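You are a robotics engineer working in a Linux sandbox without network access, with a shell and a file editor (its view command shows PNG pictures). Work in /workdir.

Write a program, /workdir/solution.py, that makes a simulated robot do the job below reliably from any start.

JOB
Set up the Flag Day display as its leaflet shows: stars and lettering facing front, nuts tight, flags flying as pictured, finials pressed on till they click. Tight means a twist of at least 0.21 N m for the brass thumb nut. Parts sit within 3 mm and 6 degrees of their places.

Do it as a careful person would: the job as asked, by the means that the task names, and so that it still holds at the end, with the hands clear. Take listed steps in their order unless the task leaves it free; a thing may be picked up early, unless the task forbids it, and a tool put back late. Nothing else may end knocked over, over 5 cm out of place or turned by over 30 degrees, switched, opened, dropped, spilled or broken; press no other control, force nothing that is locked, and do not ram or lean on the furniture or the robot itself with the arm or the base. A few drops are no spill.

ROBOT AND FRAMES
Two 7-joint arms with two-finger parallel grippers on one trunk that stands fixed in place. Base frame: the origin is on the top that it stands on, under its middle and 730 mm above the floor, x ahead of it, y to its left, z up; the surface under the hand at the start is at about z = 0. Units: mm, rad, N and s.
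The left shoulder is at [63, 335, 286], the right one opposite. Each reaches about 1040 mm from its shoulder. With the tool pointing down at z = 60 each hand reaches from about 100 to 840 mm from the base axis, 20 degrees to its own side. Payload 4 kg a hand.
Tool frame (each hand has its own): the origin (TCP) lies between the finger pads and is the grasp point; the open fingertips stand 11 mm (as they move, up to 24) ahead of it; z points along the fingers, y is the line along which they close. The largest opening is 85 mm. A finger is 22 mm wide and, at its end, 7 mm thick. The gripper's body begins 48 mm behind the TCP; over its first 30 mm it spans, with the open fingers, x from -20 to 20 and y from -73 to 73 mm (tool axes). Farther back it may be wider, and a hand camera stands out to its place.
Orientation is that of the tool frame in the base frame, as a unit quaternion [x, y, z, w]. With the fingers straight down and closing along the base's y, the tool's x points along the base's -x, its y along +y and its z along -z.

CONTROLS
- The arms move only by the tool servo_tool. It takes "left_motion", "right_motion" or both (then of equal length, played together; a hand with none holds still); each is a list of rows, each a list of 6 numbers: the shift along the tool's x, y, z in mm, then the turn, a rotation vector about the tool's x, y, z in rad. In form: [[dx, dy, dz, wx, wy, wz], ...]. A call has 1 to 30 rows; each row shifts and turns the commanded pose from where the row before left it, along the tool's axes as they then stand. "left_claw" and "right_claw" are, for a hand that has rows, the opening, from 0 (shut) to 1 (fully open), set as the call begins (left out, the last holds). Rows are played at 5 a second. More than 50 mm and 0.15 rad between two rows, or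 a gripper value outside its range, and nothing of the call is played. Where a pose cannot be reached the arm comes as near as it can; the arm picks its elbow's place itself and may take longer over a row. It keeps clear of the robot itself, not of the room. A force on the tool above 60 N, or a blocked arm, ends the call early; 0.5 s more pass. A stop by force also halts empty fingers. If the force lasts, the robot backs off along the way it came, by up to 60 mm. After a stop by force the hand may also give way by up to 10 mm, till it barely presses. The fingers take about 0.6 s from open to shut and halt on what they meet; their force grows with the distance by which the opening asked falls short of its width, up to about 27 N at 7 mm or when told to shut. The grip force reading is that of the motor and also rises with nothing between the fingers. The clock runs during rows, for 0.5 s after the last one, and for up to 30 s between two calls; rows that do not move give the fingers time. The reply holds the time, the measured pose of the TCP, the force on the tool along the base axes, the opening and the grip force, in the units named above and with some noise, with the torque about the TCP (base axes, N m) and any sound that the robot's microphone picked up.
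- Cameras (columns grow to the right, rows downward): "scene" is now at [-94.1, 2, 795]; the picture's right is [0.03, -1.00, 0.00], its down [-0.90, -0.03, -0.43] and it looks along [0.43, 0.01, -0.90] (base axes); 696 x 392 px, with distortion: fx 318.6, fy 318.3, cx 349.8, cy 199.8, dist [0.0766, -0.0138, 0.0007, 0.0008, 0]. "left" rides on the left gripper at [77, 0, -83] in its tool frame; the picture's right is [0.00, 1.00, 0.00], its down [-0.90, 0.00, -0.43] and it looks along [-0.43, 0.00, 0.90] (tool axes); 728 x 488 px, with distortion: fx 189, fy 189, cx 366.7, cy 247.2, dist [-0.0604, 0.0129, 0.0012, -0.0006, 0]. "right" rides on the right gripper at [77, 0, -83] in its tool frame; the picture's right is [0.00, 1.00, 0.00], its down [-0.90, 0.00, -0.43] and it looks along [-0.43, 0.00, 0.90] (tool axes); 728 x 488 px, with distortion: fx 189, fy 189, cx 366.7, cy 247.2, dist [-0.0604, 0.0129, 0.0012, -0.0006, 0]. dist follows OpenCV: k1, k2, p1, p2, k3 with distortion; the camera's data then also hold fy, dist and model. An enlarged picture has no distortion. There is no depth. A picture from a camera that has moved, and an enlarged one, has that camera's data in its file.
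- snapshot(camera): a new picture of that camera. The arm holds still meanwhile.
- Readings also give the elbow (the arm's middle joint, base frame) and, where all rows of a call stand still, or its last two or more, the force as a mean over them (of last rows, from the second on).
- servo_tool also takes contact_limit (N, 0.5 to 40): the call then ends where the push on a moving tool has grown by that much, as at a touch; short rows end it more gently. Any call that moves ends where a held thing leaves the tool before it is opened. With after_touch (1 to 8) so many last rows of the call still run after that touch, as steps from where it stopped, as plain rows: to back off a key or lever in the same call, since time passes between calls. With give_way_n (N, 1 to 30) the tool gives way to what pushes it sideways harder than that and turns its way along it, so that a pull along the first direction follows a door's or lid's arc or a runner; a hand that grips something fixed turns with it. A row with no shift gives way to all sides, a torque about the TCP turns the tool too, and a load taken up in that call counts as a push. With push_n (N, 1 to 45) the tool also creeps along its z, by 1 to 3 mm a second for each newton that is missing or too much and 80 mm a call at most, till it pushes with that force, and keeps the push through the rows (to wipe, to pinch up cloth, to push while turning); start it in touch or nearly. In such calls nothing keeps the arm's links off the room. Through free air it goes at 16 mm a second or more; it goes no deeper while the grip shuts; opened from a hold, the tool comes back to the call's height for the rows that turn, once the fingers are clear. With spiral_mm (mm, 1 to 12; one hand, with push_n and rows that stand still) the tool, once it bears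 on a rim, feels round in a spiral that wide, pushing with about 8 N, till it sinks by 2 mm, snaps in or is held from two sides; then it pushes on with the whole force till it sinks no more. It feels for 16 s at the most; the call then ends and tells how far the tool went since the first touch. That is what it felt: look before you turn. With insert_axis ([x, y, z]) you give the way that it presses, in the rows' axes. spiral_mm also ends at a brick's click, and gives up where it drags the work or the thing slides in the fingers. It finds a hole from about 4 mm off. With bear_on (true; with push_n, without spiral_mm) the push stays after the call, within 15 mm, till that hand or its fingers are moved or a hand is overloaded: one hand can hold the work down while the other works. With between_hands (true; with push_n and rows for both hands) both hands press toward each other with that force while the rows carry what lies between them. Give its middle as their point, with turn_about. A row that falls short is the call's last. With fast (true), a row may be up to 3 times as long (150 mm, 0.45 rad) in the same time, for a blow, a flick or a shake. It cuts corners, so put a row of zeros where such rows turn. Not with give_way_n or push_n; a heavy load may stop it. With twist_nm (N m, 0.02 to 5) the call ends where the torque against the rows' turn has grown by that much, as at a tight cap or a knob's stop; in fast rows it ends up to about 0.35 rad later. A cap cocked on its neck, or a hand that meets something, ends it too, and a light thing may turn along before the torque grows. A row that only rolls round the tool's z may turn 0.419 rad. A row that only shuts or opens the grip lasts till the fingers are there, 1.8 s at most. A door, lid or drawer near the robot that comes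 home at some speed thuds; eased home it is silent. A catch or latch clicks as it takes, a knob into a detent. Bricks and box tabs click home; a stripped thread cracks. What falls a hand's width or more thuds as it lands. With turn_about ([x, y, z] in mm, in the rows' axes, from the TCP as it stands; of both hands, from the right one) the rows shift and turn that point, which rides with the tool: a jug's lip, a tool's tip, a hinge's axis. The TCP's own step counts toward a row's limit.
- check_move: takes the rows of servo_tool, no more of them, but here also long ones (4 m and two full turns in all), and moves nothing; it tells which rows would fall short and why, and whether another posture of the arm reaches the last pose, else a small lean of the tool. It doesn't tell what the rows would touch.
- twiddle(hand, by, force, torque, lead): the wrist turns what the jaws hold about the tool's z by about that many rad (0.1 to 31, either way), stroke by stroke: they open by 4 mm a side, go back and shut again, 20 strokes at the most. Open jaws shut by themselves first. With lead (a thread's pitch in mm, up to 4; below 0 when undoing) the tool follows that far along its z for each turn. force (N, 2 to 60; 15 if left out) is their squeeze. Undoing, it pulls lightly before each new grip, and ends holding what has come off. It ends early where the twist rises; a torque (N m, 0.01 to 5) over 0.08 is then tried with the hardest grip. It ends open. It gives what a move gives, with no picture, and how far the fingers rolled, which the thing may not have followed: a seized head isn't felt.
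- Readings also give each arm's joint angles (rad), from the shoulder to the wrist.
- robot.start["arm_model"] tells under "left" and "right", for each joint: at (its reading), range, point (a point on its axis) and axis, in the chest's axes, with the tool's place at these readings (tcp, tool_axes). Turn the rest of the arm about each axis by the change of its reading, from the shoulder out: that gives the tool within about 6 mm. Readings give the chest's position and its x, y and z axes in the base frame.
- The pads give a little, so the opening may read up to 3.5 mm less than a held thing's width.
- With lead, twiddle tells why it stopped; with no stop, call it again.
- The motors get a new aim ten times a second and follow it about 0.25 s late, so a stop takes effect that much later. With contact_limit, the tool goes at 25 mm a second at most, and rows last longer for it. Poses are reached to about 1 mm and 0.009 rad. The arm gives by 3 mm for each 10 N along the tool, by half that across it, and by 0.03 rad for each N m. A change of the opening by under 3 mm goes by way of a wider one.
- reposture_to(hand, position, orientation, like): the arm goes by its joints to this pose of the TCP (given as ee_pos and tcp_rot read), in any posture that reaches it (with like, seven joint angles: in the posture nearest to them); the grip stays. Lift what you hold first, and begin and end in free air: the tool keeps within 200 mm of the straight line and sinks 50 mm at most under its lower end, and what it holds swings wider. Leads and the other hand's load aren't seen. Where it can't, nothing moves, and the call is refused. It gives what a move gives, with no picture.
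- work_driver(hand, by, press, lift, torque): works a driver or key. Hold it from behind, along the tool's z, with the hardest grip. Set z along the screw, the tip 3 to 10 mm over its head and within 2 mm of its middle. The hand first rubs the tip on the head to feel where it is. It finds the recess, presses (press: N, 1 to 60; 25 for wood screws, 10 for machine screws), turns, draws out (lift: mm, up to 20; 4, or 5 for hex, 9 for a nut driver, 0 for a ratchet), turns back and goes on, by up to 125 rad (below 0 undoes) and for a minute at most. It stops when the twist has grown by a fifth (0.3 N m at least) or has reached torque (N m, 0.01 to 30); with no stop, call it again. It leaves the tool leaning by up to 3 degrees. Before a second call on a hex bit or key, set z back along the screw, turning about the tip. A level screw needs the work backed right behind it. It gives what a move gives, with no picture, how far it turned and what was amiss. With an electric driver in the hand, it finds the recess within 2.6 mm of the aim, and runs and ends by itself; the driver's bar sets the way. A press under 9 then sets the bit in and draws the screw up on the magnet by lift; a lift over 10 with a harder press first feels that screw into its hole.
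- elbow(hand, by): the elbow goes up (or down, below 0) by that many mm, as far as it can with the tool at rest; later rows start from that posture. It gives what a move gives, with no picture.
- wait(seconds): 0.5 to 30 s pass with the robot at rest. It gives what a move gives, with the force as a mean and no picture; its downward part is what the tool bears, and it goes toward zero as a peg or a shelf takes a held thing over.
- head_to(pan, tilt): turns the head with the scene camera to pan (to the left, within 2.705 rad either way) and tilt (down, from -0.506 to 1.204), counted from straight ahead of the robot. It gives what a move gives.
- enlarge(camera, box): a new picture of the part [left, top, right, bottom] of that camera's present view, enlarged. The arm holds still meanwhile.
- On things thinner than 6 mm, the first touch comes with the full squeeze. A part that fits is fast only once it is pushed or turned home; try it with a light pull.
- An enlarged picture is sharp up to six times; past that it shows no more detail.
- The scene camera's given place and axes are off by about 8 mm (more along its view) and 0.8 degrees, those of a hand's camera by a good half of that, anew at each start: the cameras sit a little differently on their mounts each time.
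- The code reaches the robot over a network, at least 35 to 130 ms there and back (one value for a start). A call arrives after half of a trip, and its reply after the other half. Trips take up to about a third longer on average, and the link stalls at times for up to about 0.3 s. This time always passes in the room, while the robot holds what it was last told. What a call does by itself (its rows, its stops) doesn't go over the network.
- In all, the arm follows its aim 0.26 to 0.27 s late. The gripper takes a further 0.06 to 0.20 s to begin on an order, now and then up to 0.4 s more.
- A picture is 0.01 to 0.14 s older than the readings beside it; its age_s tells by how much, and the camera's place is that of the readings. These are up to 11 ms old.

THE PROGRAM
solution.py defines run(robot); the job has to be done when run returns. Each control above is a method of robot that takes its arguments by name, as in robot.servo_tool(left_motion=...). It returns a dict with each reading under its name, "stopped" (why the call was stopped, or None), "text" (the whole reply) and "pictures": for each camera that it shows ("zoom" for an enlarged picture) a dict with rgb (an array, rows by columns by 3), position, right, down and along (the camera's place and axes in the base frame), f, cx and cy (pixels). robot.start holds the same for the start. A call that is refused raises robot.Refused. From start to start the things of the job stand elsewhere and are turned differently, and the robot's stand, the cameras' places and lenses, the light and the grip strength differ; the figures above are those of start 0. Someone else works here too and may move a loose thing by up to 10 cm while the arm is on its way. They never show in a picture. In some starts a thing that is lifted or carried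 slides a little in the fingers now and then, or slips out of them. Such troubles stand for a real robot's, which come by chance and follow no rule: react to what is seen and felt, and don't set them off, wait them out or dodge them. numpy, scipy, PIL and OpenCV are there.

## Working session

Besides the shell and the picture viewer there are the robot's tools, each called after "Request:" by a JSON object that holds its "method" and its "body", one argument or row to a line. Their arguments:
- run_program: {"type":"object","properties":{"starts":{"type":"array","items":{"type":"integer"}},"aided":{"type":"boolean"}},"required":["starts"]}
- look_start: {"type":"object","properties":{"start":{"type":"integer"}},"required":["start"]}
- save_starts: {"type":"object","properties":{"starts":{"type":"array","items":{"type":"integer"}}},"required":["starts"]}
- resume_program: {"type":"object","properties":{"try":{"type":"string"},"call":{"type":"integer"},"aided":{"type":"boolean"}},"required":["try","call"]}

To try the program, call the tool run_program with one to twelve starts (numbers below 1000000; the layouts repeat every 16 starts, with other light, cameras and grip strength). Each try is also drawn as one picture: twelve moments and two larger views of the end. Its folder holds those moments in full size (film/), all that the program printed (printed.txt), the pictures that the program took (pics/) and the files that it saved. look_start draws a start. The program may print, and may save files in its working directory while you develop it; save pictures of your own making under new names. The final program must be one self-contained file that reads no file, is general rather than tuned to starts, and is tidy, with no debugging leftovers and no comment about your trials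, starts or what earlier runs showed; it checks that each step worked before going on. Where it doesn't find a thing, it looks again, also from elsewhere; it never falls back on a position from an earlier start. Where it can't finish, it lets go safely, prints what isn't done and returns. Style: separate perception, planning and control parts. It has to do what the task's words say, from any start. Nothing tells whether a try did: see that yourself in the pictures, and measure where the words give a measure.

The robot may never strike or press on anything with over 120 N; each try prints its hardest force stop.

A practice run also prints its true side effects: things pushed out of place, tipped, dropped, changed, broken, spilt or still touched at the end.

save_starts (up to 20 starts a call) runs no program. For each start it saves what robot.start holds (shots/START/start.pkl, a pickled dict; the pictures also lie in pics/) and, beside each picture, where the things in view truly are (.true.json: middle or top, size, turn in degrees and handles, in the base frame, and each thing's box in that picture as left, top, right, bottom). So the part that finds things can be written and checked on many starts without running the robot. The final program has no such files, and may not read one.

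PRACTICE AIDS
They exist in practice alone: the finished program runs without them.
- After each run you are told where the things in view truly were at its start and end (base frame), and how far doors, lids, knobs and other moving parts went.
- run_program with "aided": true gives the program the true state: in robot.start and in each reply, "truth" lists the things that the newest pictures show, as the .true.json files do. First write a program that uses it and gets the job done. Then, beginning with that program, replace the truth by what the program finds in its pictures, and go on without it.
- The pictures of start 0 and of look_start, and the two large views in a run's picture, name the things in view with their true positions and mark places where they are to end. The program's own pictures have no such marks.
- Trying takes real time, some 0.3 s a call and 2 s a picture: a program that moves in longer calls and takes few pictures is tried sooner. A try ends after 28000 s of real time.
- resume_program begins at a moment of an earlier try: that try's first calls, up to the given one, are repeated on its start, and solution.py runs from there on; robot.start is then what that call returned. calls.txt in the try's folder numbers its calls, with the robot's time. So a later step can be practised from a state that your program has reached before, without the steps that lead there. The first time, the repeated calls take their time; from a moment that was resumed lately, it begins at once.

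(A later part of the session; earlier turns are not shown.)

```bash
cd /workdir; sed -n 340,660p src/b_perception.py
```

```text
    poses = swung(centred, axes, np.outer(moves[:, 1], (0, 1)))
    poses[:, :3, 3] += np.outer(moves[:, 0], axes[:3, 2])
    tolls = 0.12 * np.tanh(np.linalg.norm(moves / (12, 0.15), axis=1))
    start = poses[(edge_scores(PLAQUE, view, centred, poses) - tolls).argmax()]
    return fit_pose(PLAQUE, [view], start, axes, (0.5, 0.3, 0.5, 0.005, 0.01, 0.003), 0)


def locate_held(shape, view, guess, pads, slide):
    """A part between the fingers, which may have moved far from the guess, or not at all."""
    def merit(fit):
        return fit.support + 0.2 * fit.weakest + 0.002 * fit.count - 0.2 * angle_between(guess, fit.pose)

    if shape is PLAQUE and abs(view.tool[:3, 1] @ guess[:3, 1]) > 0.7:
        return locate_held_plaque(view, guess, pads)
    axes, extent = frame(pads, view.tool[:3, :3]), np.linalg.norm(carry(guess, shape.points) - pads, axis=1).max()
    firm, fit = fit_held(shape, view, guess, pads, 0.1, 0.02), fit_held(shape, view, guess, pads, slide, 0.06)
    if not (firm.holds(0.75) or fit.holds(0.75)):
        pivots = np.arange(0, 0.9, min(10 / extent, 0.25))
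        moves = [nudge((x, 0, z, 0, pivot, 0)) for pivot in {*pivots, *-pivots} for x, z in product((0, -8, 8), (0, 8))]
        fit = max((fit_held(shape, view, axes @ move @ inverse(axes) @ guess, pads, slide, 0.06) for move in moves), key=merit)
    near = abs((inverse(guess) @ fit.pose)[2, 3]) < 1.8 and guess[:3, 2] @ fit.pose[:3, 2] > np.cos(0.06)
    return firm if firm.support > fit.support - (0.1 if near or shape is FINIAL else 0.03) else fit


def locate_seated(shape, view, seat):
    """A part that should be in its seat, but may stand higher or askew."""
    spin = 0.2 * (shape is NUT)
    home = fit_pose(shape, [view], seat, seat, (0.6, 0.6, 0.5, 0.01, 0.01, spin), 1.5)
    fit = fit_pose(shape, [view], seat, seat, (0.6, 0.6, 5, 0.02, 0.08 if shape is PLAQUE else 0.02, spin), 6)
    return home if home.holds(fit.support - 0.03, fit.weakest - 0.2) else fit


def fit_mount(views, mount, foot):
    """The camera's true place on the hand and the foot's pose, from pictures of the foot taken from several sides."""
    def local_pose(values, view):
        return inverse(view.tool @ mount @ nudge(values[6:])) @ foot @ nudge(values)

    fit = align(FOOT, views, local_pose, (30, 30, 0, 0, 0, 0.2, 10, 10, 10, 0.03, 0.03, 0.03), 14)
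    fit.pose = foot @ nudge(fit.values)
    return fit, mount @ nudge(fit.values[6:])


def search_mount(views, mount, feet):
    """The best fit_mount from several starts, since the foot's upper and lower edges can be mixed up."""
    results = []
    for way, foot in product((0 * X, X, -X, Y, -Y, Z, -Z), feet):
        results.append(fit_mount(views, mount @ frame(8 * way), foot))
        if results[-1][0].holds(0.96):
            break
    return max(results, key=lambda result: result[0].score)


# ---- Finding things whose place is not known ----

def match_outline(view, signed, shape, pose):
    """Slides the shape's outline over the evidence near that pose.
    Returns the best pose, how many pixels it explains, and how well it is filled and set off from its surroundings."""
    for _ in range(2):
        outlines = [view.project(carry(pose, piece)) for piece in shape.pieces]
        low, high = np.vstack(outlines).min(axis=0), np.vstack(outlines).max(axis=0)
        zoom, rim, slack = 72 / (high - low).max(), 6, 34
        size = np.ceil((high - low) * zoom).astype(int) + 2 * rim + 1
        body = paint(np.zeros(size[::-1], np.float32), [(points - low) * zoom + rim for points in outlines], 1.0)
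        halo = cv2.dilate(body, np.ones((2 * rim + 1,) * 2)) - cv2.dilate(body, np.ones((5, 5)))
        warp = np.c_[zoom * np.eye(2), rim + slack - zoom * low]
        patch = cv2.warpAffine(signed, warp, tuple(int(n) for n in size + 2 * slack))
        filled, around = (cv2.matchTemplate(patch, kernel / max(kernel.sum(), 1), cv2.TM_CCORR) for kernel in (body, halo))
        row, column = np.unravel_index((filled - 0.5 * around).argmax(), filled.shape)
        middle = carry(pose, shape.middle)
        moved = view.ground(view.project(middle) + (np.array([column, row]) - slack) / zoom, middle[2])
        pose = shift(*(moved - middle)) @ pose
    return pose, filled[row, column] * body.sum() / zoom ** 2, filled[row, column], -around[row, column]


def find_on_table(view, ways, allowed=lambda point: True):
    """All things that the view shows lying on the table in one of these ways, which are (shape, rest) pairs of one colour.
    Returns (shape, fit) pairs."""
    colour, found = ways[0][0].colour, []
    signed = view.evidence(colour)
    if colour == "white":
        signed = cv2.morphologyEx(signed, cv2.MORPH_CLOSE, np.ones((5, 5)))
    for _ in range(2):
        count, labels, stats, centres = cv2.connectedComponentsWithStats((signed > 0.2).astype(np.uint8))
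        known = len(found)
        for blob in sorted(range(1, count), key=lambda k: -stats[k, cv2.CC_STAT_AREA])[:25]:
            trials = [(shape, *match_outline(view, signed, shape, pose)) for shape, rest in ways
                      for pose in guesses_for(view, shape, rest, centres[blob], stats[blob, cv2.CC_STAT_AREA], allowed)]
            trials = [trial for trial in trials if trial[3] > 0.25 and trial[4] > 0.25]
            for shape, pose, *_ in sorted(trials, key=lambda trial: -trial[2] * (1 + trial[4]))[:2]:
                fit = fit_on_table(shape, [view], pose, 8 if shape.period else 3)
                if fit.holds(0.5):
                    found.append((shape, fit))
                    paint(signed, [view.project(carry(fit.pose, 1.1 * piece)) for piece in shape.pieces], -0.3)
                    break
        if len(found) == known:
            break
    return found


def guesses_for(view, shape, rest, pixel, area, allowed):
    """Poses in which the shape, resting that way, would give a blob of about that area at that pixel."""
    middle = carry(rest, shape.middle)
    spot = view.ground(pixel, middle[2])
    if area < 12 or not allowed(spot):
        return
    period = shape.period if abs(rest[2, 2]) > 0.9 else 2 * np.pi
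    for yaw in np.arange(0, period + 1e-3 * (period == 0), 12 * DEG):
        pose = on_table(spot[0], spot[1], yaw) @ shift(-middle[0], -middle[1]) @ rest
        if view.depth(carry(pose, shape.points)).min() > 20:
            full = cv2.contourArea(cv2.convexHull(view.project(carry(pose, shape.points)).astype(np.float32)))
            if 0.3 < area / max(full, 1) < 3:
                yield pose


def at_rest(shape, pose, props):
    """Whether a part could stay in that pose: not sunk into the table, and on it or on one of the props."""
    lowest, bulk = carry(pose, shape.points)[:, 2].min(), carry(pose, shape.balls[:, :3])
    return lowest > -1.5 and (lowest < 1.5 or any((box.gaps(bulk) - shape.balls[:, 3]).min() < 3 for box in props))


def locate_loose(shape, views, guess, stands, props):
    """How a part near that pose lies, from views of two sides: on the table in any way, or else propped up.
    stands are boxes that it may stick in, props those that it may lean on. Returns what shows of it, and the fit."""
    def near(point):
        return np.linalg.norm((point - carry(guess, shape.middle))[:2]) < 25 + shape.reach / 2

    def variants(view, pose):
        middle = carry(pose, shape.middle)
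        return [(view, pose), (view, frame(middle) @ turn(np.pi * Z) @ frame(-middle) @ pose)][:1 + (abs(pose[2, 2]) < 0.9)]

    def propped(view, pose, height):
        middle = carry(pose, shape.middle)
        raised = view.ground(view.project(middle), middle[2] + height)
        return fit_pose(shape, views, frame(raised - middle) @ pose, frame(raised), (10, 10, 10, 0.3, 0.3, 0.3), 3 + shape.reach / 8)

    starts = [(shape, views[0], guess)] + [(outline, *variant) for view, way in product(views, ways_to_lie(shape))
                                           for outline, fit in find_on_table(view, [way], near) for variant in variants(view, fit.pose)]
    for view in views:
        view.screens += stands
    outline, flat = max(((outline, fit_on_table(outline, views, pose, 3)) for outline, _, pose in starts), key=lambda pair: pair[1].score)
    if flat.holds(0.9):
        return outline, flat
    fits = [propped(view, pose, height) for (_, view, pose), height in product(starts, (0, 8, 16, 32))]
    free = max((fit for fit in fits if at_rest(shape, fit.pose, props)), key=lambda fit: fit.score, default=flat)
    return (shape, free) if free.support > flat.support + 0.08 else (outline, flat)


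def vote(views, colour, inside, outside, xs, ys):
    """For each shift (x, y) of two point sets, how well the first has the colour and the second has not."""
    grid = np.stack(np.meshgrid(xs, ys, [0.0], indexing="ij"), axis=-1)[:, :, 0]
    score = np.zeros(grid.shape[:2])
    for view in views:
        signed = view.evidence(colour)
        for points, sign in ((inside, 1), (outside, -1)):
            for point in points:
                score += sign * sample(signed, view.project(grid + point)) / len(points)
    return score / (2 * len(views))


def find_leaflets(view):
    """The poses of the leaflets that lean at the back of the table."""
    lean, found = turn(-LEAFLET_LEAN * X), []
    along, up = np.linspace(-0.95, 0.95, 10) * LEAFLET_HALF, np.linspace(10, 90, 5)
    inside, outside = ([(x, 0, gap) for x in along] + [(side * (LEAFLET_HALF - gap), 0, z) for side in (-1, 1) for z in up]
                       for gap in (6, -9))
    xs, ys, yaws = np.arange(300, 760, 5.0), np.arange(-600, 1100, 8.0), np.arange(-114, -65, 3) * DEG
    scores = np.array([vote([view], "white", carry(turn(yaw * Z) @ lean, inside), carry(turn(yaw * Z) @ lean, outside), xs, ys)
                       for yaw in yaws])
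    while scores.max() > 0.45:
        k, i, j = np.unravel_index(scores.argmax(), scores.shape)
        found.append(on_table(xs[i], ys[j], yaws[k]))
        scores[:, :, np.abs(ys - ys[j]) < 2 * LEAFLET_HALF] = 0
    return found


def find_table_edge(views, ys):
    """The y, among those given, at which the wood gives way to the wall on its right; None if that does not show."""
    xs, counts = np.arange(0, 640, 6.0), 0
    sides = [np.array(list(product(xs, ys + aside, [0.0]))) for aside in (-14, -5, 5, 14)]
    for view in views:
        shown = np.all([view.shows(points) for points in sides], axis=0).reshape(len(xs), -1)
        far, wall, wood, near = (sample(view.tints()[1], view.project(points.reshape(len(xs), -1, 3))) for points in sides)
        step = np.minimum(far, wall + 0.04) - np.maximum(near, wood - 0.04)
        counts += (shown & (step > 0.07) & (np.abs(near) < 0.15)).sum(axis=0)
    return ys[counts.argmax()] if counts.max() > 50 else None


def staff_votes(views, colour, xs, ys):
    """For each spot (x, y), how much it looks as if a staff of that colour stood there in the rack."""
    heights = np.linspace(RACK_TOP + 5, RACK_FLOOR + STAFF_LENGTH[colour] - 5, 14)
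    bare = heights[heights < RACK_FLOOR + STAFF_LENGTH[colour] - BANNER_DROP - BANNER_HEIGHT]
    votes = 0
    for view in views:
        beside = 11 * unit(np.cross(Z, (xs.mean(), ys.mean(), 0) - view.eye))
        flanks = [z * Z + side * beside for z in bare for side in (-1, 1)]
        votes = votes + vote([view], colour, [z * Z for z in heights], flanks, xs, ys) / len(views)
    return votes.astype(np.float32)


def find_rack(views, xs, ys):
    """The pose of the rack, found by the staffs that stand in it."""
    maps = {colour: staff_votes(views, colour, xs, ys) for colour in STAFF_LENGTH}
    cells = np.stack(np.meshgrid(np.arange(len(ys)), np.arange(len(xs))), axis=-1)
    best, rack = -1.0, None
    for yaw in np.arange(-150, -30, 0.5) * DEG:
        offsets = [carry(turn(yaw * Z), (0, -k * RACK_PITCH, 0))[1::-1] / (xs[1] - xs[0]) for k in range(len(RACK_ORDER))]
        total = sum(np.maximum(sample(maps[colour], cells + offset), 0) for colour, offset in zip(RACK_ORDER, offsets))
        i, j = np.unravel_index(total.argmax(), total.shape)
        if total[i, j] > best:
            best, rack = total[i, j], on_table(xs[i], ys[j], yaw)
    return rack


def filled_slots(views, rack):
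    """The numbers of the rack's slots in which a flag stands."""
    spots, near = carry(rack, np.outer(np.arange(len(RACK_ORDER)), -RACK_PITCH * Y)), np.arange(-3.0, 3.1)
    return [k for k, (x, y, _) in enumerate(spots) if staff_votes(views, RACK_ORDER[k], x + near, y + near).max() > 0.3]


def fit_staff(shape, view, guess, pivot, lean):
    """A staff that stands in a hole, by its top. It may have swayed about that height, and leans by lean besides."""
    length, sways = STAFF_LENGTH[shape.colour], disc(10, 0.3)
    poses = swung(guess, guess @ shift(z=pivot), sways / (length - pivot))
    start = poses[(edge_scores(shape, view, guess, poses) - 0.0015 * (sways ** 2).sum(axis=1)).argmax()]
    return fit_pose(shape, [view], start, start @ shift(z=length), (0.6, 0.6, 0, lean, lean, 0), 0)


def fit_mounted_staff(shape, view, guess):
    """A staff that should be home in its socket, where it can lean a little."""
    axes = guess @ shift(z=SOCKET_DEPTH / 2)
    fit = fit_pose(shape, [view], guess, axes, (0.4, 0.4, 3, 0.02, 0.02, 0), 6)
    return fit if abs(fit.values[2]) > 2 + 2.5 * fit.spread[2] else fit_pose(shape, [view], guess, axes, (0.4, 0.4, 0, 0.02, 0.02, 0), 6)


def fit_crowned_staff(shape, view, guess):
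    """A mounted staff by the finial on it, which tells better how it leans. Returns the fits of both."""
    seat = finial_seat(shape.colour)
    finial = fit_pose(FINIAL, [view], guess @ seat, guess @ shift(z=SOCKET_DEPTH / 2), (0.3, 0.3, 0, 0.02, 0.02, 0), 7)
    axes = finial.pose @ shift(z=FINIAL_HEIGHT / 2)
    return fit_pose(shape, [view], finial.pose @ inverse(seat), axes, (0.1, 0.1, 0, 0.005, 0.005, 0), 2), finial


# ---- Which way round things are ----

def brightness_at(views, points):
    """The median brightness at the points, in the views that show them; None if none does."""
    values = [sample(view.smooth, view.project(points))[view.shows(points)].mean(axis=1) for view in views]
    values = np.concatenate(values)
    return np.median(values) if len(values) else None


def face_by_holes(shape, views, pose):
    """The pose or its half turn, whichever puts the shape's holes on dark spots; None if that is not clear."""
    spots = np.array([rim.mean(axis=0) for rim in shape.holes])
    spots = spots[np.abs(spots[:, 1]) > 5]
    options = [pose, pose @ turn(np.pi * Z)]
    light = [brightness_at(views, carry(option, spots)) for option in options]
    if None in light or min(light) > 0.65 * max(light):
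        return None
    return options[int(np.argmin(light))]


def face_by_lettering(views, pose):
    """The plaque's pose or its half turn, whichever has the lettering on the front; None if no face is in sight."""
    face = np.array(list(product(np.linspace(-45, 45, 60), [-3.0], np.linspace(24, 38, 12))))
    options = [pose, pose @ turn(np.pi * Z)]
    sights = [(-option[:3, 1] @ unit(view.eye - option[:3, 3]), k, view) for k, option in enumerate(options)
              for view in views if view.shows(carry(option, face)).mean() > 0.6]
    facing, k, view = max(sights, key=lambda sight: sight[0], default=(0, 0, None))
    if facing < 0.2:
        return None
    points = carry(options[k], face)
    light = sample(view.tints()[2], view.project(points))[view.shows(points)]
    inked = np.percentile(light, 85) - np.percentile(light, 10) > 0.15
    return options[k if inked else 1 - k]


def face_by_stars(views, pose):
    """Of the four poses that give the plaque this outline, the one that has its red stars where they belong; None if none shows."""
    def redness(option):
        seen = [[sample(view.likeness("red"), view.project(carry(option, star))).mean() for star in stars] for view in views
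                if option[:3, 1] @ unit(option[:3, 3] - view.eye) > 0.2]
        return max((min(both) for both in seen), default=0.0)

    stars = [np.array(list(product(x + np.linspace(-4, 4, 9), [-3.0], np.linspace(23, 31, 9)))) for x in (-37, 37)]
    best = max((pose @ frame(PLAQUE.middle) @ turn(np.pi * axis) @ frame(-PLAQUE.middle) for axis in (0 * X, X, Y, Z)), key=redness)
    trace("stars", redness(best))
    return best if redness(best) > 0.12 else None


def banner_stripes(shape):
    """Points on the middle lines of a banner's stripes beside and below its canton, and +1 for red, -1 for white."""
    top = STAFF_LENGTH[shape.colour] - BANNER_DROP
    share, stripe = (grid.ravel() for grid in np.meshgrid(np.linspace(0.04, 0.97, 24), np.arange(13)))
    keep = (share > 0.45) | (stripe > 6)
    share, stripe = share[keep], stripe[keep]
    wave = 1.1 * np.sin(3 * np.pi * share + 0.35)
    points = np.c_[STAFF_RADIUS + share * BANNER_LENGTH, wave, top - (stripe + 0.5) * BANNER_HEIGHT / 13]
    return points, 1.0 - 2 * (stripe % 2)


def find_banner(shape, view, staff):
    """Turns the staff's pose about its axis till the banner's stripes meet those in the picture.
    Returns that pose and how well they agree, from 0 to 1."""
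    points, sign = banner_stripes(shape)
    redness, slides = view.tints()[0], np.arange(-2.0, 2.1, 0.5)[:, None, None] * Z

    def agreement(pose):
        shown = view.shows(carry(pose, points))
        seen = sample(redness, view.project(carry(pose, points + slides))) * shown
        seen = (seen - seen.sum(axis=1, keepdims=True) / max(shown.sum(), 1)) * shown
        return (unit(seen) @ unit(sign - sign.mean())).max()

    poses = [staff @ turn(angle * Z) for angle in np.arange(-np.pi, np.pi, 0.5 * DEG)]
    return max(((pose, agreement(pose)) for pose in poses), key=lambda option: option[1])
```

```bash
cd /workdir; sed -n 1,300p src/c_planning.py
```

```text
# ======================================================================================
# Planning
# ======================================================================================

class Setback(Exception):
    """An attempt went wrong in a way that another attempt may mend."""


class Refusal(Setback):
    """The robot refused a call, and did not move."""


class DeadEnd(Exception):
    """The job cannot be finished."""


@dataclass(eq=False)
class Thing:
    shape: Shape
    pose: np.ndarray
    certainty: float = 0.0      # the score of the best picture of it
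    outline: Shape = None       # what shows of it, if that is less than its shape
    face_known: bool = True     # whether it is known which side is its front

    def way_out(self):
        """The shift that frees it: along its own z if it stands in or on something, else off the table."""
        return 40 * self.pose[:3, 2] if upright(self.pose) and self.pose[2, 3] > 2 else 14 * Z

    def middle(self):
        return carry(self.pose, self.shape.middle)

    def overlaps(self, other):
        """Whether the two are one thing, seen twice."""
        return self is other or self.shape.colour == other.shape.colour and np.linalg.norm(self.middle() - other.middle()) < 13

    def boxes(self):
        return [box.moved(self.pose) for box in self.shape.boxes]


def boxes_of(things):
    return [box for thing in things for box in thing.boxes()]


class Arm:
    """One arm's kinematics. Postures come in arrays, one row of seven joint angles each."""
    LOWEST = np.array([-2.8, -1.2, -2.8, 0.3, -2.6, 0.2, -2.9])
    HIGHEST = np.array([2.8, 2.0, 2.8, 2.47, 2.6, 1.98, 2.9])
    SWIVELS = (0.0, -0.6, 0.6, -1.2, 1.2)

    def __init__(self, side, model, chest):
        self.side, self.zero = side, np.array(model["at"])
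        self.points = carry(chest, model["point"])
        self.axes = unit(np.array(model["axis"]) @ chest[:3, :3].T)
        self.tool = chest @ from_axes(model["tcp"], model["tool_axes"])
        self.spin = np.sign(self.axes[0, 2])
        # Out of the other arm's way: the left arm turns aside, the right one, which has the wall beside it, stands up.
        self.parked = np.array([0.7 * self.spin, -0.25, 0, 1.5, 0, 1.89, 0] if side == "left" else [0, -0.45, 0, 0.75, 0, 1.3, 0])

    def forward(self, postures):
        """The tool's poses, and the points and directions of the joints' axes."""
        motion = np.tile(np.eye(4), (len(postures), 1, 1))
        points, axes = [], []
        for point, axis, angle in zip(self.points, self.axes, (postures - self.zero).T):
            points.append(motion[:, :3, :3] @ point + motion[:, :3, 3])
            axes.append(motion[:, :3, :3] @ axis)
            step = np.tile(np.eye(4), (len(postures), 1, 1))
            step[:, :3, :3] = Rotation.from_rotvec(angle[:, None] * axis).as_matrix()
            step[:, :3, 3] = point - step[:, :3, :3] @ point
            motion = motion @ step
        return motion @ self.tool, np.stack(points, axis=1), np.stack(axes, axis=1)

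    def solve(self, tools, swivel):
        """Postures that reach the poses with the third joint at swivel, and their strain (infinite if out of reach)."""
        wrists = tools[:, :3, 3] - WRIST_BACK * tools[:, :3, 2] - self.points[1]
        postures = np.tile([0.0, 0.4, 0.0, 1.6, 0.0, 1.1, 0.0], (len(tools), 1))
        postures[:, 0], postures[:, 2] = self.spin * np.arctan2(wrists[:, 1], wrists[:, 0]), swivel
        free, open_ = [0, 1, 3, 4, 5], np.arange(len(tools))
        for _ in range(18):
            now, points, axes = self.forward(postures[open_])
            goal, pointing = tools[open_], now[:, None, :3, 2]
            miss = np.c_[(goal[:, :3, 3] - now[:, :3, 3]) / 300, goal[:, :3, 2] - now[:, :3, 2]]
            slopes = np.concatenate([np.cross(axes, now[:, None, :3, 3] - points) / 300, np.cross(axes, pointing)], axis=2)[:, free]
            step = np.linalg.solve(slopes @ slopes.transpose(0, 2, 1) + 2e-3 * np.eye(5), slopes @ miss[:, :, None])[:, :, 0]
            postures[np.ix_(open_, free)] += step / np.maximum(1, np.abs(step).max(axis=1, keepdims=True) / 0.5)
            open_ = open_[np.abs(miss).max(axis=1) > 3e-3]
            if not len(open_):
                break
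        now, _, axes = self.forward(postures)
        x_now, x_goal = now[:, :3, 0], tools[:, :3, 0]
        postures[:, 6] = np.arctan2((np.cross(x_now, x_goal) * axes[:, 6]).sum(axis=1), (x_now * x_goal).sum(axis=1))
        slack = np.minimum(postures - self.LOWEST, self.HIGHEST - postures)
        strain = 0.4 * (np.clip(1 - slack / 0.3, 0, 1) ** 2).sum(axis=1) + 0.15 * np.abs(swivel)
        strain[(slack < 0).any(axis=1)] = np.inf
        strain[open_] = np.inf
        return postures, strain

    def joints(self, postures):
        """Shoulder, elbow, wrist and flange."""
        tools, points, _ = self.forward(postures)
        return points[:, 1], points[:, 3], points[:, 5], tools[:, :3, 3] - 175 * tools[:, :3, 2]

    def link_balls(self, postures):
        shoulder, elbow, wrist, flange = self.joints(postures)
        links = ((shoulder, elbow, 7), (elbow, wrist, 6), (wrist, flange, 3))
        centres = [start + share * (end - start) for start, end, count in links for share in np.arange(1, count + 1) / count]
        return np.stack(centres[2:], axis=1), np.array([50] * 4 + [62] + [46] * 5 + [54] + [42] * 3, float)

    def boxes(self, posture):
        shoulder, elbow, wrist, flange = (point[0] for point in self.joints(posture[None]))
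        tool = self.forward(posture[None])[0][0]
        return [Box.along(shoulder * (1, 1, 0), shoulder, 55), Box.along(shoulder, elbow, 58), Box.along(elbow, wrist, 52),
                Box.along(wrist, flange, 48), Box.spanning((-58, 104), (-73, 73), (-190, 24)).moved(tool)]


def crowding(centres, radii, margins, boxes):
    """For each row of balls, how far they intrude on their margins around the boxes; infinite where they would touch."""
    cost, middles = np.zeros(len(centres)), centres.mean(axis=1)
    nearby = (np.linalg.norm(centres - middles[:, None], axis=2) + radii + margins).max(axis=1)
    for box in boxes:
        rows = np.flatnonzero((box.gaps(middles) < nearby) & np.isfinite(cost))
        gaps = box.gaps(centres[rows]) - radii
        cost[rows] += np.where(gaps.min(axis=1) < 0.3, np.inf, np.maximum(1 - (gaps / margins).min(axis=1), 0) ** 2)
    return cost


def hand_crowding(tools, bulk, boxes, extra=0.0):
    """The crowding of balls that ride with the tool: those near the fingertips need the least margin."""
    margins = np.clip(4 + 0.1 * (20 - bulk[:, 2]), 4, 30) + extra
    return crowding(carry_each(tools, bulk[:, :3]), bulk[:, 3], margins, boxes)


def arm_crowding(arm, postures, boxes):
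    centres, radii = arm.link_balls(postures)
    return crowding(centres, radii, np.full(len(radii), 45.0), boxes)


def rate(arm, strokes, bulk, boxes):
    """The cost of each stroke (a few tool poses that are passed in one posture), and the posture for its last pose."""
    count, length = strokes.shape[:2]
    cost = hand_crowding(strokes.reshape(-1, 4, 4), bulk, boxes).reshape(count, length).max(axis=1)
    best, chosen = np.full(count, np.inf), np.zeros((count, 7))
    for swivel in Arm.SWIVELS:
        rows = np.flatnonzero(np.isfinite(cost) & (best > 0.15 * abs(swivel) + 0.05))
        if len(rows):
            postures, strain = arm.solve(strokes[rows].reshape(-1, 4, 4), swivel)
            valid = np.isfinite(strain)
            strain[valid] += arm_crowding(arm, postures[valid], boxes)
            strain, postures = strain.reshape(-1, length).max(axis=1), postures.reshape(-1, length, 7)
            strain[np.ptp(postures, axis=1).max(axis=1) > 1.5] = np.inf
            better = strain < best[rows]
            best[rows[better]], chosen[rows[better]] = strain[better], postures[better, -1]
    return cost + best, chosen


# ---- Grips ----

@dataclass(eq=False)
class Grip:
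    tool: np.ndarray        # the tool's pose in the part's frame
    cost: float


def grip_at(height, aside, azimuth, tilt, width, cost=0.0):
    """A grip with the fingertips at that height of the part and that far aside, across the closing line.
    It is turned by azimuth about the part's z, and tilted about the closing line."""
    tool = turn(azimuth * DEG * Z) @ shift(aside, 0, height) @ TOOL_DOWN @ turn(tilt * DEG * Y) @ shift(z=-fingertip(width))
    return Grip(tool, cost + 0.25 * (tilt / 30) ** 2)


def corner_drop(tilt):
    """How far below the middle of a tilted fingertip its corner lies."""
    return 9.0 * abs(np.sin(tilt * DEG))


def plinth_grips():
    return [grip_at(2 + corner_drop(tilt), x, azimuth, tilt, 58, (x / 80) ** 2)
            for x, azimuth, tilt in product((-75, -60, -40, -20, 0, 20, 40, 60, 75), (0, 180), (-30, -15, 0, 15, 30))]


def arch_grips():
    return [grip_at(z, x, azimuth, tilt, 54, (x / 50) ** 2 + (z - 22) / 60)
            for x, z, azimuth, tilt in product((-25, 0, 25), (22, 36), (0, 180), (-40, -25, -12, 0, 12, 25, 40))]


def nut_grips():
    return [grip_at(3, 0, 0, 0, 28)]


def plaque_grips():
    return [grip_at(z, x, azimuth, tilt, 6, (x / 60) ** 2 + (z - 22) / 40)
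            for x, z, azimuth, tilt in product((-38, -30, 30, 38), (26, 30, 34), (0, 180), range(-40, 41, 10))]


def flag_grips(shape):
    """At the top of the staff: with the fingers on both sides of the banner, or turned above it. The camera must see the
    staff's lower end: so the banner never points at it, and no tilt makes it look along the staff."""
    top, tilts = STAFF_LENGTH[shape.colour], range(-22, 45, 11)
    astride = [grip_at(top - depth, 0, 0, tilt, 8, 0.02 * (24 - depth)) for depth, tilt in product((24, 17, 11), tilts)]
    azimuths = [angle for angle in range(0, 360, 30 if shape.colour == "red" else 90) if angle % 180]
    above = [grip_at(top - 13 + corner_drop(tilt), aside, azimuth, tilt, 8, 0.15 + 0.02 * abs(aside) + 0.1 * bool(azimuth % 90))
             for aside, azimuth, tilt in product((-4, 0, 4), azimuths, tilts) if aside * np.tan(tilt * DEG) < 2]
    return astride + above


def finial_grips():
    """A tilt above zero would bring the camera over the finial, which then hides the staff from it."""
    return [grip_at(z + corner_drop(tilt), x, 0, tilt, 16, 0.03 * abs(x) + 0.03 * (z - 3))
            for x, z, tilt in product((-6, -3, 0, 3, 6), (3, 9), (-45, -30, -15, 0))]


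def turning_grips(width, spots):
    """Grips from all around, for turning a part over. spots are poses in it, with y the closing line, that the pads should cover."""
    return [Grip(spot @ turn(tilt * DEG * Y) @ shift(aside, 0, depth - fingertip(width)), 0.3 * (5 - min(depth, 11 - abs(aside))) + 0.01 * abs(aside))
            for spot, tilt, depth, aside in product(spots, range(0, 360, 45), (1.5, 3, 5), range(-9, 10, 3))]


TURNING = {NUT: (28, [shift(z=8.6)]), FINIAL: (16, [shift(z=19)]),
           PLAQUE: (PLAQUE_HEIGHT, [shift(x, 0, PLAQUE_HEIGHT / 2) @ turn(sense * 90 * DEG * X) for x, sense in product((-20, 20), (-1, 1))])}


def likes_of(shape, pose):
    """The poses in which a thing of that shape looks and works the same."""
    count = {FINIAL: 24, NUT: 12, PLINTH: 2}.get(shape, 1)
    angles = np.linspace(0, 2 * np.pi, count, endpoint=False)
    return np.array([pose @ turn(angle * Z) for angle in angles])


@dataclass(eq=False)
class Reach:
    """A way to get at a part: its pose (one of its likes) and the posture in which the hand hovers over it."""
    part: np.ndarray
    hover: np.ndarray
    posture: np.ndarray
    cost: float


def best_reaches(arm, grips, parts, way, sight, bulk, boxes):
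    """For each grip the best of the part's poses. way(tool) is the shift from there to where the hand hovers, and
    sight holds points that its camera should then see."""
    tools = [part @ grip for grip in grips for part in parts]
    strokes = np.array([[frame(share * way(tool)) @ tool for share in (0.0, 0.3, 1.0)] for tool in tools])
    cost, postures = rate(arm, strokes, bulk, boxes)
    eyes = carry_each(strokes[:, -1], np.array([CAMERA_AT]))[:, 0]
    cost += 0.03 * np.abs(postures[:, 6]) + 0.6 * np.any([box.hides(point, eyes) for box, point in product(boxes, sight)], axis=0)
    rows = np.arange(len(grips)) * len(parts) + cost.reshape(len(grips), -1).argmin(axis=1)
    return [Reach(parts[row % len(parts)], strokes[row, -1], postures[row], cost[row]) for row in rows]


def best_viewpoint(arm, target, span, bulk, boxes, azimuth=None, across=None, side=None, asides=(0.0,)):
    """A pose, with its posture and cost, from which the hand's camera sees the target from about that far.
    azimuth is the preferred turn of the hand; across is the normal of a plane that is not to be seen edge-on;
    side is the direction from which it is best seen at a slant;
    asides tells how far to the side of the picture the target may be, in spans."""
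    options = list(product(np.arange(12) * 30 * DEG, (0, -20 * DEG, 20 * DEG, -40 * DEG, 40 * DEG), (1.0, 0.8), asides))
    tools = np.array([frame(target) @ turn(yaw * Z) @ TOOL_DOWN @ turn(tilt * Y) @ shift(-55, aside * share * span, 83 - share * span)
                      for yaw, tilt, share, aside in options])
    yaw, tilt, share, _ = np.transpose(options)
    eyes = carry_each(tools, np.array([CAMERA_AT]))[:, 0]
    rows = np.arange(len(tools)) if across is None else np.flatnonzero(np.abs(unit(eyes - target) @ across) > 0.55)
    cost, postures = rate(arm, tools[rows, None], bulk + (0, 0, 0, 12), boxes)
    cost += (tilt ** 2 + 1 - share)[rows] + (0.1 * np.abs(postures[:, 6]) if azimuth is None else 1 - np.cos(yaw[rows] - azimuth))
    if across is not None:
        cost += 0.3 * (eyes[rows, 0] > target[0])
    if side is not None:
        cost += 4 * np.abs(unit(eyes[rows] - target) @ side - 0.6)
    best = cost.argmin()
    return tools[rows[best]], postures[best], cost[best]


# ---- Routes ----

def near_upper_arm(arm, postures, tools, bulk):
    """Infinite for the postures in which something that rides with the tool comes near the arm's own upper link."""
    shoulder, elbow = (point[:, None] for point in arm.joints(postures)[:2])
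    centres, link = carry_each(tools, bulk[:, :3]) - shoulder, elbow - shoulder
    shares = np.clip((centres * link).sum(axis=2) / (link * link).sum(axis=2), 0, 1)
    gaps = np.linalg.norm(centres - shares[..., None] * link, axis=2) - bulk[:, 3]
    return np.where(gaps.min(axis=1) < 75, np.inf, 0.0)


def swing_costs(arm, starts, ends, bulk, boxes, samples=32):
    """The cost of going by the joints from each start posture to its end posture."""
    postures = np.linspace(starts, ends, samples, axis=1).reshape(-1, 7)
    tools = arm.forward(postures)[0]
    cost = 2 * hand_crowding(tools, bulk + (0, 0, 0, 5), boxes, extra=22.0) + arm_crowding(arm, postures, boxes)
    cost += near_upper_arm(arm, postures, tools, bulk)
    cost, places = cost.reshape(-1, samples), tools[:, :3, 3].reshape(-1, samples, 3)
    lean = np.arccos(np.clip(-tools[:, 2, 2], -1, 1)).reshape(-1, samples)
    line = np.linspace(places[:, 0], places[:, -1], samples, axis=1)
    astray = (places[:, :, 2].min(axis=1) < line[:, :, 2].min(axis=1) - 40) | (np.linalg.norm(places - line, axis=2).max(axis=1) > 170)
    return np.where(astray, np.inf, cost.max(axis=1) + cost.mean(axis=1) + 0.5 * np.maximum(lean - 0.8, 0).max(axis=1))


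def exits(arm, tool, posture, bulk, boxes):
    """Postures out in the open that straight moves from the tool's pose lead to, and the cost of each move."""
    slants = [unit(np.array([np.cos(a), np.sin(a), 0.5])) for a in np.arange(8) * 45 * DEG]
    ways, lengths = np.array([Z, -tool[:3, 2]] + slants), np.arange(0, 301, 10.0)
    tools = np.array([frame(length * way) @ tool for way in ways for length in lengths])
```

```bash
cd /workdir; sed -n 300,600p src/c_planning.py
```

```text
    tools = np.array([frame(length * way) @ tool for way in ways for length in lengths])
    postures, strain = arm.solve(tools, posture[2])
    cost = hand_crowding(tools, bulk, boxes) + arm_crowding(arm, postures, boxes)
    cost[~np.isfinite(strain) | (np.abs(postures - posture).max(axis=1) > 1.5)] = np.inf
    cost, postures = cost.reshape(len(ways), -1), postures.reshape(len(ways), -1, 7)
    cost[:, 0], postures[:, 0] = 0.0, posture
    cost = np.maximum.accumulate(cost, axis=1) + lengths / 1000
    stops = [0, 3, 6, 10, 14, 19, 24, 30]
    others, toll = postures[1:, stops[1:]].reshape(-1, 7), cost[1:, stops[1:]].ravel() + 0.15
    best = np.argsort(toll + swing_costs(arm, others, others, bulk, boxes, samples=1))[:3]
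    postures, cost = np.vstack([postures[0, stops], others[best]]), np.append(cost[0, stops], toll[best])
    return postures[np.isfinite(cost)], cost[np.isfinite(cost)]


def plan_route(arm, start, start_posture, goal, goal_posture, bulk, boxes):
    """Straight out, across by the joints (if that is better, by way of a further posture) and straight in.
    Returns the postures between these legs."""
    def table(starts, ends):
        pairs = np.array(list(product(starts, ends)))
        return swing_costs(arm, pairs[:, 0], pairs[:, 1], bulk, boxes).reshape(len(starts), len(ends))

    outs, out_cost = exits(arm, start, start_posture, bulk, boxes)
    ins, in_cost = exits(arm, goal, goal_posture, bulk, boxes)
    direct = out_cost[:, None] + table(outs, ins) + in_cost
    i, j = np.unravel_index(direct.argmin(), direct.shape)
    best, route = direct[i, j], [outs[i], ins[j]]
    if best > 0.9:
        random = np.random.default_rng(0)
        vias = outs[-1] + random.uniform(size=(400, 1)) * (ins[-1] - outs[-1]) + (0, -0.2, 0, 0, 0, 0, 0)
        vias += random.normal(size=vias.shape) * (0.25, 0.25, 0, 0.3, 0.2, 0.2, 0.8)
        vias = np.clip(vias, Arm.LOWEST + 0.2, Arm.HIGHEST - 0.2)
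        vias = vias[swing_costs(arm, vias, vias, bulk, boxes, samples=1) < 0.2][:30]
        if len(vias):
            first, second = out_cost[:, None] + table(outs, vias), in_cost[:, None] + table(ins, vias)
            total = first.min(axis=0) + second.min(axis=0) + 0.3
            k = total.argmin()
            if total[k] < best:
                best, route = total[k], [outs[first[:, k].argmin()], vias[k], ins[second[:, k].argmin()]]
    if not np.isfinite(best):
        raise Setback(f"no clear route for the {arm.side} arm")
    return np.array(route)


# ---- The steps of the leaflet ----

HOVER = 55.0        # how high over a loose part the hand stops to look
STRAIGHT = np.array([1.75, 2.75, 3.25, 4.0, 5.0]) * DEG      # how far a banner may be turned, from one last look to the next


@dataclass(eq=False)
class Step:
    name: str
    shape: Shape
    base: "Step"            # the step of the part that this one goes on
    seat: np.ndarray        # where the part ends, in the frame of that part
    entry: float = 0.0      # how far it slides along its z to get there
    grips: list = None
    width: float = 0.0      # of the part between the fingers
    play: float = 12.0      # by how much more the fingers open around it
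    thing: Thing = None     # the part, once it is in place
    retaken: bool = False   # whether the part has sat askew once and been taken out again

    def goal(self):
        return self.base.thing.pose @ self.seat if self.base else self.seat

    def way_out(self):
        """The direction from which the part comes to its seat."""
        return self.goal()[:3, 2] if self.entry > 1 else Z

    def towards(self, home):
        """The step that only stands the part in that pose."""
        return replace(self, base=None, seat=home, entry=np.linalg.norm(Thing(self.shape, home).way_out()) - 14)

    def twist(self):
        """By how much a flag is turned about its staff, out of the plane of the display."""
        local = inverse(self.base.thing.pose) @ self.thing.pose
        wanted = unit(np.cross(Y, local[:3, 2])) * np.sign(self.seat[0, 0])
        return np.arctan2(np.cross(wanted, local[:3, 0]) @ local[:3, 2], wanted @ local[:3, 0])


def banner_set(colour, lean):
    """The inner banners are set a little towards the back, so that a finger fits between each and the next staff."""
    return 0.0 if colour == "red" else 2 * DEG * (-1 if lean < 0 else 1)


def leaflet_steps():
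    """The foot's step, and the others in the leaflet's order; the steps of one list may be taken in any order."""
    ear_top = FOOT_TOP + PLINTH_HEIGHT + EAR_HEIGHT
    foot = Step("foot", FOOT, None, None)
    plinth = Step("plinth", PLINTH, foot, shift(0, STUD_Y, FOOT_TOP), STUD_TOP - FOOT_TOP, plinth_grips(), 58)
    arch = Step("arch", ARCH, foot, shift(0, STUD_Y, ear_top - EAR_HEIGHT), STUD_TOP - ear_top + EAR_HEIGHT, arch_grips(), 54)
    nuts = [Step(f"{side} nut", NUT, foot, shift(x, STUD_Y, ear_top), STUD_TOP - ear_top, nut_grips(), 28)
            for side, x in (("left", -STUD_X), ("right", STUD_X))]
    plaque = Step("plaque", PLAQUE, foot, shift(0, SLOT_Y, FOOT_TOP - SLOT_DEPTH), SLOT_DEPTH, plaque_grips(), 6)
    flags = [Step(f"{'' if lean == 0 else 'right ' if lean > 0 else 'left '}{colour} flag", FLAGS[colour], arch,
                  socket_mouth(lean, y) @ shift(z=-SOCKET_DEPTH) @ turn(banner_set(colour, lean) * Z), SOCKET_DEPTH,
                  flag_grips(FLAGS[colour]), 8, 14) for colour, lean, y in SOCKETS]
    finials = [Step(f"finial of the {flag.name}", FINIAL, flag, finial_seat(flag.shape.colour), FINIAL_SOCKET, finial_grips(), 16)
               for flag in reversed(flags)]
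    return foot, [[plinth], [arch], nuts, [plaque], flags[:1], flags[1:3], flags[3:], finials]


class Room:
    """What is known of the table: the foot, the loose and the mounted parts, and what else is in the way."""

    def __init__(self, columns, right_limit):
        self.foot, self.leaflets, self.loose, self.mounted = None, [], [], []
        self.columns = columns              # the boxes of the arms' feet
        self.stands = {}                    # the poses of the rack and of the plaque's holder
        self.right_limit = right_limit      # the arms keep to the left of this y, for the wall's sake

    def things(self):
        return ([self.foot] if self.foot else []) + self.leaflets + self.loose + self.mounted

    def boxes(self, without=None):
        far = (-2000, 2000)
        boxes = TRUNK + self.columns + self.stand_boxes() + [Box.spanning(far, far, (-500, -2)), Box.spanning(far, (-2000, self.right_limit), far)]
        if self.foot is None:
            return boxes + [Box.spanning((120, 900), far, (0, 200)), Box.spanning((610, 900), far, (0, 270))]
        wall = min(leaflet.pose[0, 3] for leaflet in self.leaflets) + LEAFLET_TO_WALL
        boxes += [Box.spanning((wall, 2000), far, far), Box.spanning((60, 900), (self.foot.pose[1, 3] + 520, 2000), (0, 80))]
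        return boxes + boxes_of(thing for thing in self.things() if not (without and without.overlaps(thing)))

    def screens(self):
        """The boxes of the tall things, which may hide a loose part."""
        return boxes_of(self.mounted + [thing for thing in self.loose if thing.shape in FLAGS.values()])

    def known(self, shape):
        """The loose things of that shape, the surest first."""
        return sorted((thing for thing in self.loose if thing.shape is shape), key=lambda thing: -thing.certainty)

    @staticmethod
    def missing(shape, things):
        """Whether the kit has more parts of that shape than these things hold."""
        return sum(thing.shape is shape for thing in things) < KIT[shape]

    def stand_boxes(self):
        return [box.moved(pose) for box, pose in self.stands.items()]

    def free_spots(self):
        """A few spots on the table with room around them, that both hands can get at."""
        spots = np.array(list(product(range(200, 500, 50), range(-250, 251, 50), [0])), float)
        room = np.min([box.gaps(spots + 90 * Z) for box in self.boxes()] + [box.gaps(spots) for box in boxes_of(self.things())], axis=0)
        return spots[np.argsort(np.abs(spots[:, 1]) / 20 - room)[:4]]

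    def detours(self, step, thing):
        """Steps that only set the thing, which is for that step, down elsewhere or turned."""
        shape = step.shape
        if shape in FLAGS.values():
            slots = [self.stands[RACK] @ rack_slot(number) for number, colour in enumerate(RACK_ORDER) if colour == shape.colour]
            taken = [thing.pose for thing in self.loose if upright(thing.pose)]
            return [step.towards(slot) for slot in slots if all(distance(slot, pose) > 20 for pose in taken)]
        if shape in TURNING:
            step = replace(step, width=TURNING[shape][0], grips=turning_grips(*TURNING[shape]))
        rests = {PLAQUE: PLAQUE.falls[:2], NUT: [LEVEL, NUT.falls[0]]}.get(shape, [LEVEL])
        rests += [rest for rest in shape.falls[shape is NUT:] if rest[2, :3] @ thing.pose[2, :3] > 0.9]
        return [step.towards(on_table(x, y, yaw) @ rest) for (x, y, _), rest in product(self.free_spots(), rests)
                for yaw in np.arange(0, shape.period + 1e-3 if abs(rest[2, 2]) > 0.9 and shape in TURNING else 6, np.pi / 2)]

    def move_foot(self, pose):
        """Takes a new measure of the foot; what is mounted on it goes along."""
        motion = pose @ inverse(self.foot.pose)
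        for thing in [self.foot] + self.mounted:
            thing.pose = motion @ thing.pose


@dataclass(eq=False)
class Plan:
    arm: Arm
    step: Step
    thing: Thing
    grip: Grip
    pick: Reach
    cost: float


def pick_reaches(arm, step, grips, thing, boxes):
    """Parts that stand in something are approached along their own z, the others along the fingers."""
    def way(tool):
        return HOVER * (unit(thing.way_out()) if np.linalg.norm(thing.way_out()) > 20 else -tool[:3, 2])

    top = carry(thing.pose, [step.shape.height * Z])
    return best_reaches(arm, grips, likes_of(step.shape, thing.pose), way, top, hand_balls(step.width + step.play), boxes)


def seat_reaches(arm, step, grips, boxes, likes=None, leeway=0.0):
    """The part hovers over the mouth of its seat, where the hand's camera should see its lower end.
    leeway is how much nearer than usual the hand may come to things."""
    way = (step.entry + 20) * step.way_out()
    likes = likes_of(step.shape, step.goal()) if likes is None else likes
    lower_end = step.goal()[:3, 3] + way + np.outer(np.linspace(0, 0.3, 4), step.shape.height * unit(way))
    return best_reaches(arm, grips, likes, lambda tool: way, lower_end, hand_balls(step.width) - (0, 0, 0, leeway), boxes)


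def plan_hover(arm, step, grip, boxes, tried=None):
    """How to hold the part over its seat; if that can be done, turned well away from the pose that was tried."""
    reach = seat_reaches(arm, step, [grip], boxes, leeway=2.0)[0]
    others = [] if tried is None else [like for like in likes_of(step.shape, step.goal()) if abs(like[:3, 0] @ tried[:3, 0]) < 0.7]
    if others and (other := seat_reaches(arm, step, [grip], boxes, others, 2.0)[0]).cost < reach.cost + 0.7:
        return other
    if not np.isfinite(reach.cost):
        raise Setback(f"the {step.name} cannot be seated as it is held")
    return reach


class HoleSearch:
    """Where to try next for a hole that should lie at (0, 0), given where it was not."""

    def __init__(self):
        self.spots = np.array(list(product(np.arange(-5, 5.01, 0.2), repeat=2)))
        far = np.linalg.norm(self.spots, axis=1)
        self.belief, self.errors = (1 + (far / 1.2) ** 2) ** -2.5, []
        self.aim = np.zeros(2)

    def missed_at(self, spot):
        self.belief *= 1 - 0.9 * np.exp(-(np.linalg.norm(self.spots - spot, axis=1) / 0.8) ** 4)
        self.errors.append(spot - self.aim)
        side = int(np.sqrt(len(self.spots)))
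        best = self.spots[cv2.GaussianBlur(self.belief.reshape(side, side), (0, 0), 2.5).argmax()]
        self.aim = best - np.clip(np.sum(self.errors, axis=0) / (len(self.errors) + 1), -1.5, 1.5)


def plan_all(arms, tolls, steps, things, room):
    """The best plan for each of the steps, which take the same kind of part, with each of the things; and their costs.
    tolls tells for each arm what it costs to bring it into play."""
    grips = steps[0].grips
    plans, least = {}, np.full((len(steps), len(things)), np.inf)
    for arm, other in zip(arms, reversed(arms)):
        parked = other.boxes(other.parked)
        picks = [pick_reaches(arm, steps[0], [grip.tool for grip in grips], thing, room.boxes(without=thing) + parked) for thing in things]
        to_pick = np.array([[tolls[arm.side] + grip.cost + pick.cost for grip, pick in zip(grips, row)] for row in picks])
        usable = np.flatnonzero(np.isfinite(to_pick).any(axis=0))
        for i, step in enumerate(steps if len(usable) else []):
            costs = to_pick[:, usable] + [seat.cost for seat in seat_reaches(arm, step, [grips[k].tool for k in usable], room.boxes() + parked)]
            for j in np.flatnonzero(costs.min(axis=1) < least[i]):
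                best, least[i, j] = usable[costs[j].argmin()], costs[j].min()
                plans[i, j] = Plan(arm, step, things[j], grips[best], picks[j][best], least[i, j])
    return plans, least


def plan_stage(arms, tolls, steps, things, room):
    """Shares out the things among the steps, and plans the first of these steps; None if none can be taken."""
    plans, costs = plan_all(arms, tolls, steps, things, room)
    chosen = [plans[pair] for pair in zip(*linear_sum_assignment(np.minimum(costs, 100))) if pair in plans]
    return min(chosen, key=lambda plan: tolls[plan.arm.side], default=None)


def plan_detour(arms, tolls, step, thing, room):
    """Plans the first of the moves that bring the thing to where it can be seated from; None if there are none."""
    moves = room.detours(step, thing)
    stops = [Thing(step.shape, move.seat) for move in moves]
    if not moves:
        return None
    to_go = plan_all(arms, tolls, [step], stops, room)[1][0]
    plans, costs = plan_all(arms, tolls, moves, stops + [thing], room)
    for _ in range(2):
        to_go = np.minimum(to_go, (1.5 + costs[:, :-1] + to_go[:, None]).min(axis=0))
    total = costs[:, -1] + to_go
    return plans[total.argmin(), len(stops)] if np.isfinite(total.min()) else None


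def plan_regrip(arms, tolls, step, room):
    """Plans to take hold of a mounted finial, by its bulb."""
    grips = [grip_at(14, 0, 0, tilt, step.width) for tilt in range(-45, 46, 15)]
    plans = []
    for arm, other in zip(arms, reversed(arms)):
        boxes = room.boxes(without=step.thing) + other.boxes(other.parked)
        picks = pick_reaches(arm, step, [grip.tool for grip in grips], step.thing, boxes)
        plans += [Plan(arm, step, step.thing, grip, pick, grip.cost + pick.cost + tolls[arm.side]) for grip, pick in zip(grips, picks)]
    best = min(plans, key=lambda plan: plan.cost)
    if not np.isfinite(best.cost):
        raise Setback(f"no way to take hold of the {step.name}")
    return best


def free_roll(arm, posture, bulk, boxes):
    """How far the hand can roll back (below zero) and forth about its z from that posture.
    The elbow swivels along with a roll, to the side that spares the last joint."""
    ends = []
    for sense in (-1, 1):
        rolls = sense * np.arange(0, max(2.7 + sense * posture[6], 0.1), 0.1)
        tools = arm.forward(posture[None])[0][0] @ np.array([turn(roll * Z) for roll in rolls])
        one, other = (arm.solve(tools, posture[2] + side * 0.5 * rolls)[0] for side in (-1, 1))
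        postures = np.where(np.abs(one[:, 6:]) < np.abs(other[:, 6:]), one, other)
        blocked = np.flatnonzero((hand_crowding(tools, bulk, boxes) > 0.35) | (arm_crowding(arm, postures, boxes) > 0.6))
        ends.append(rolls[max(blocked[0] - 1, 0)] if len(blocked) else rolls[-1])
    return ends


def carried_bulk(shape, in_hand, opening):
    held = shape.balls.copy()
    held[:, :3] = carry(in_hand, held[:, :3])
    return np.vstack([hand_balls(opening), held])
```

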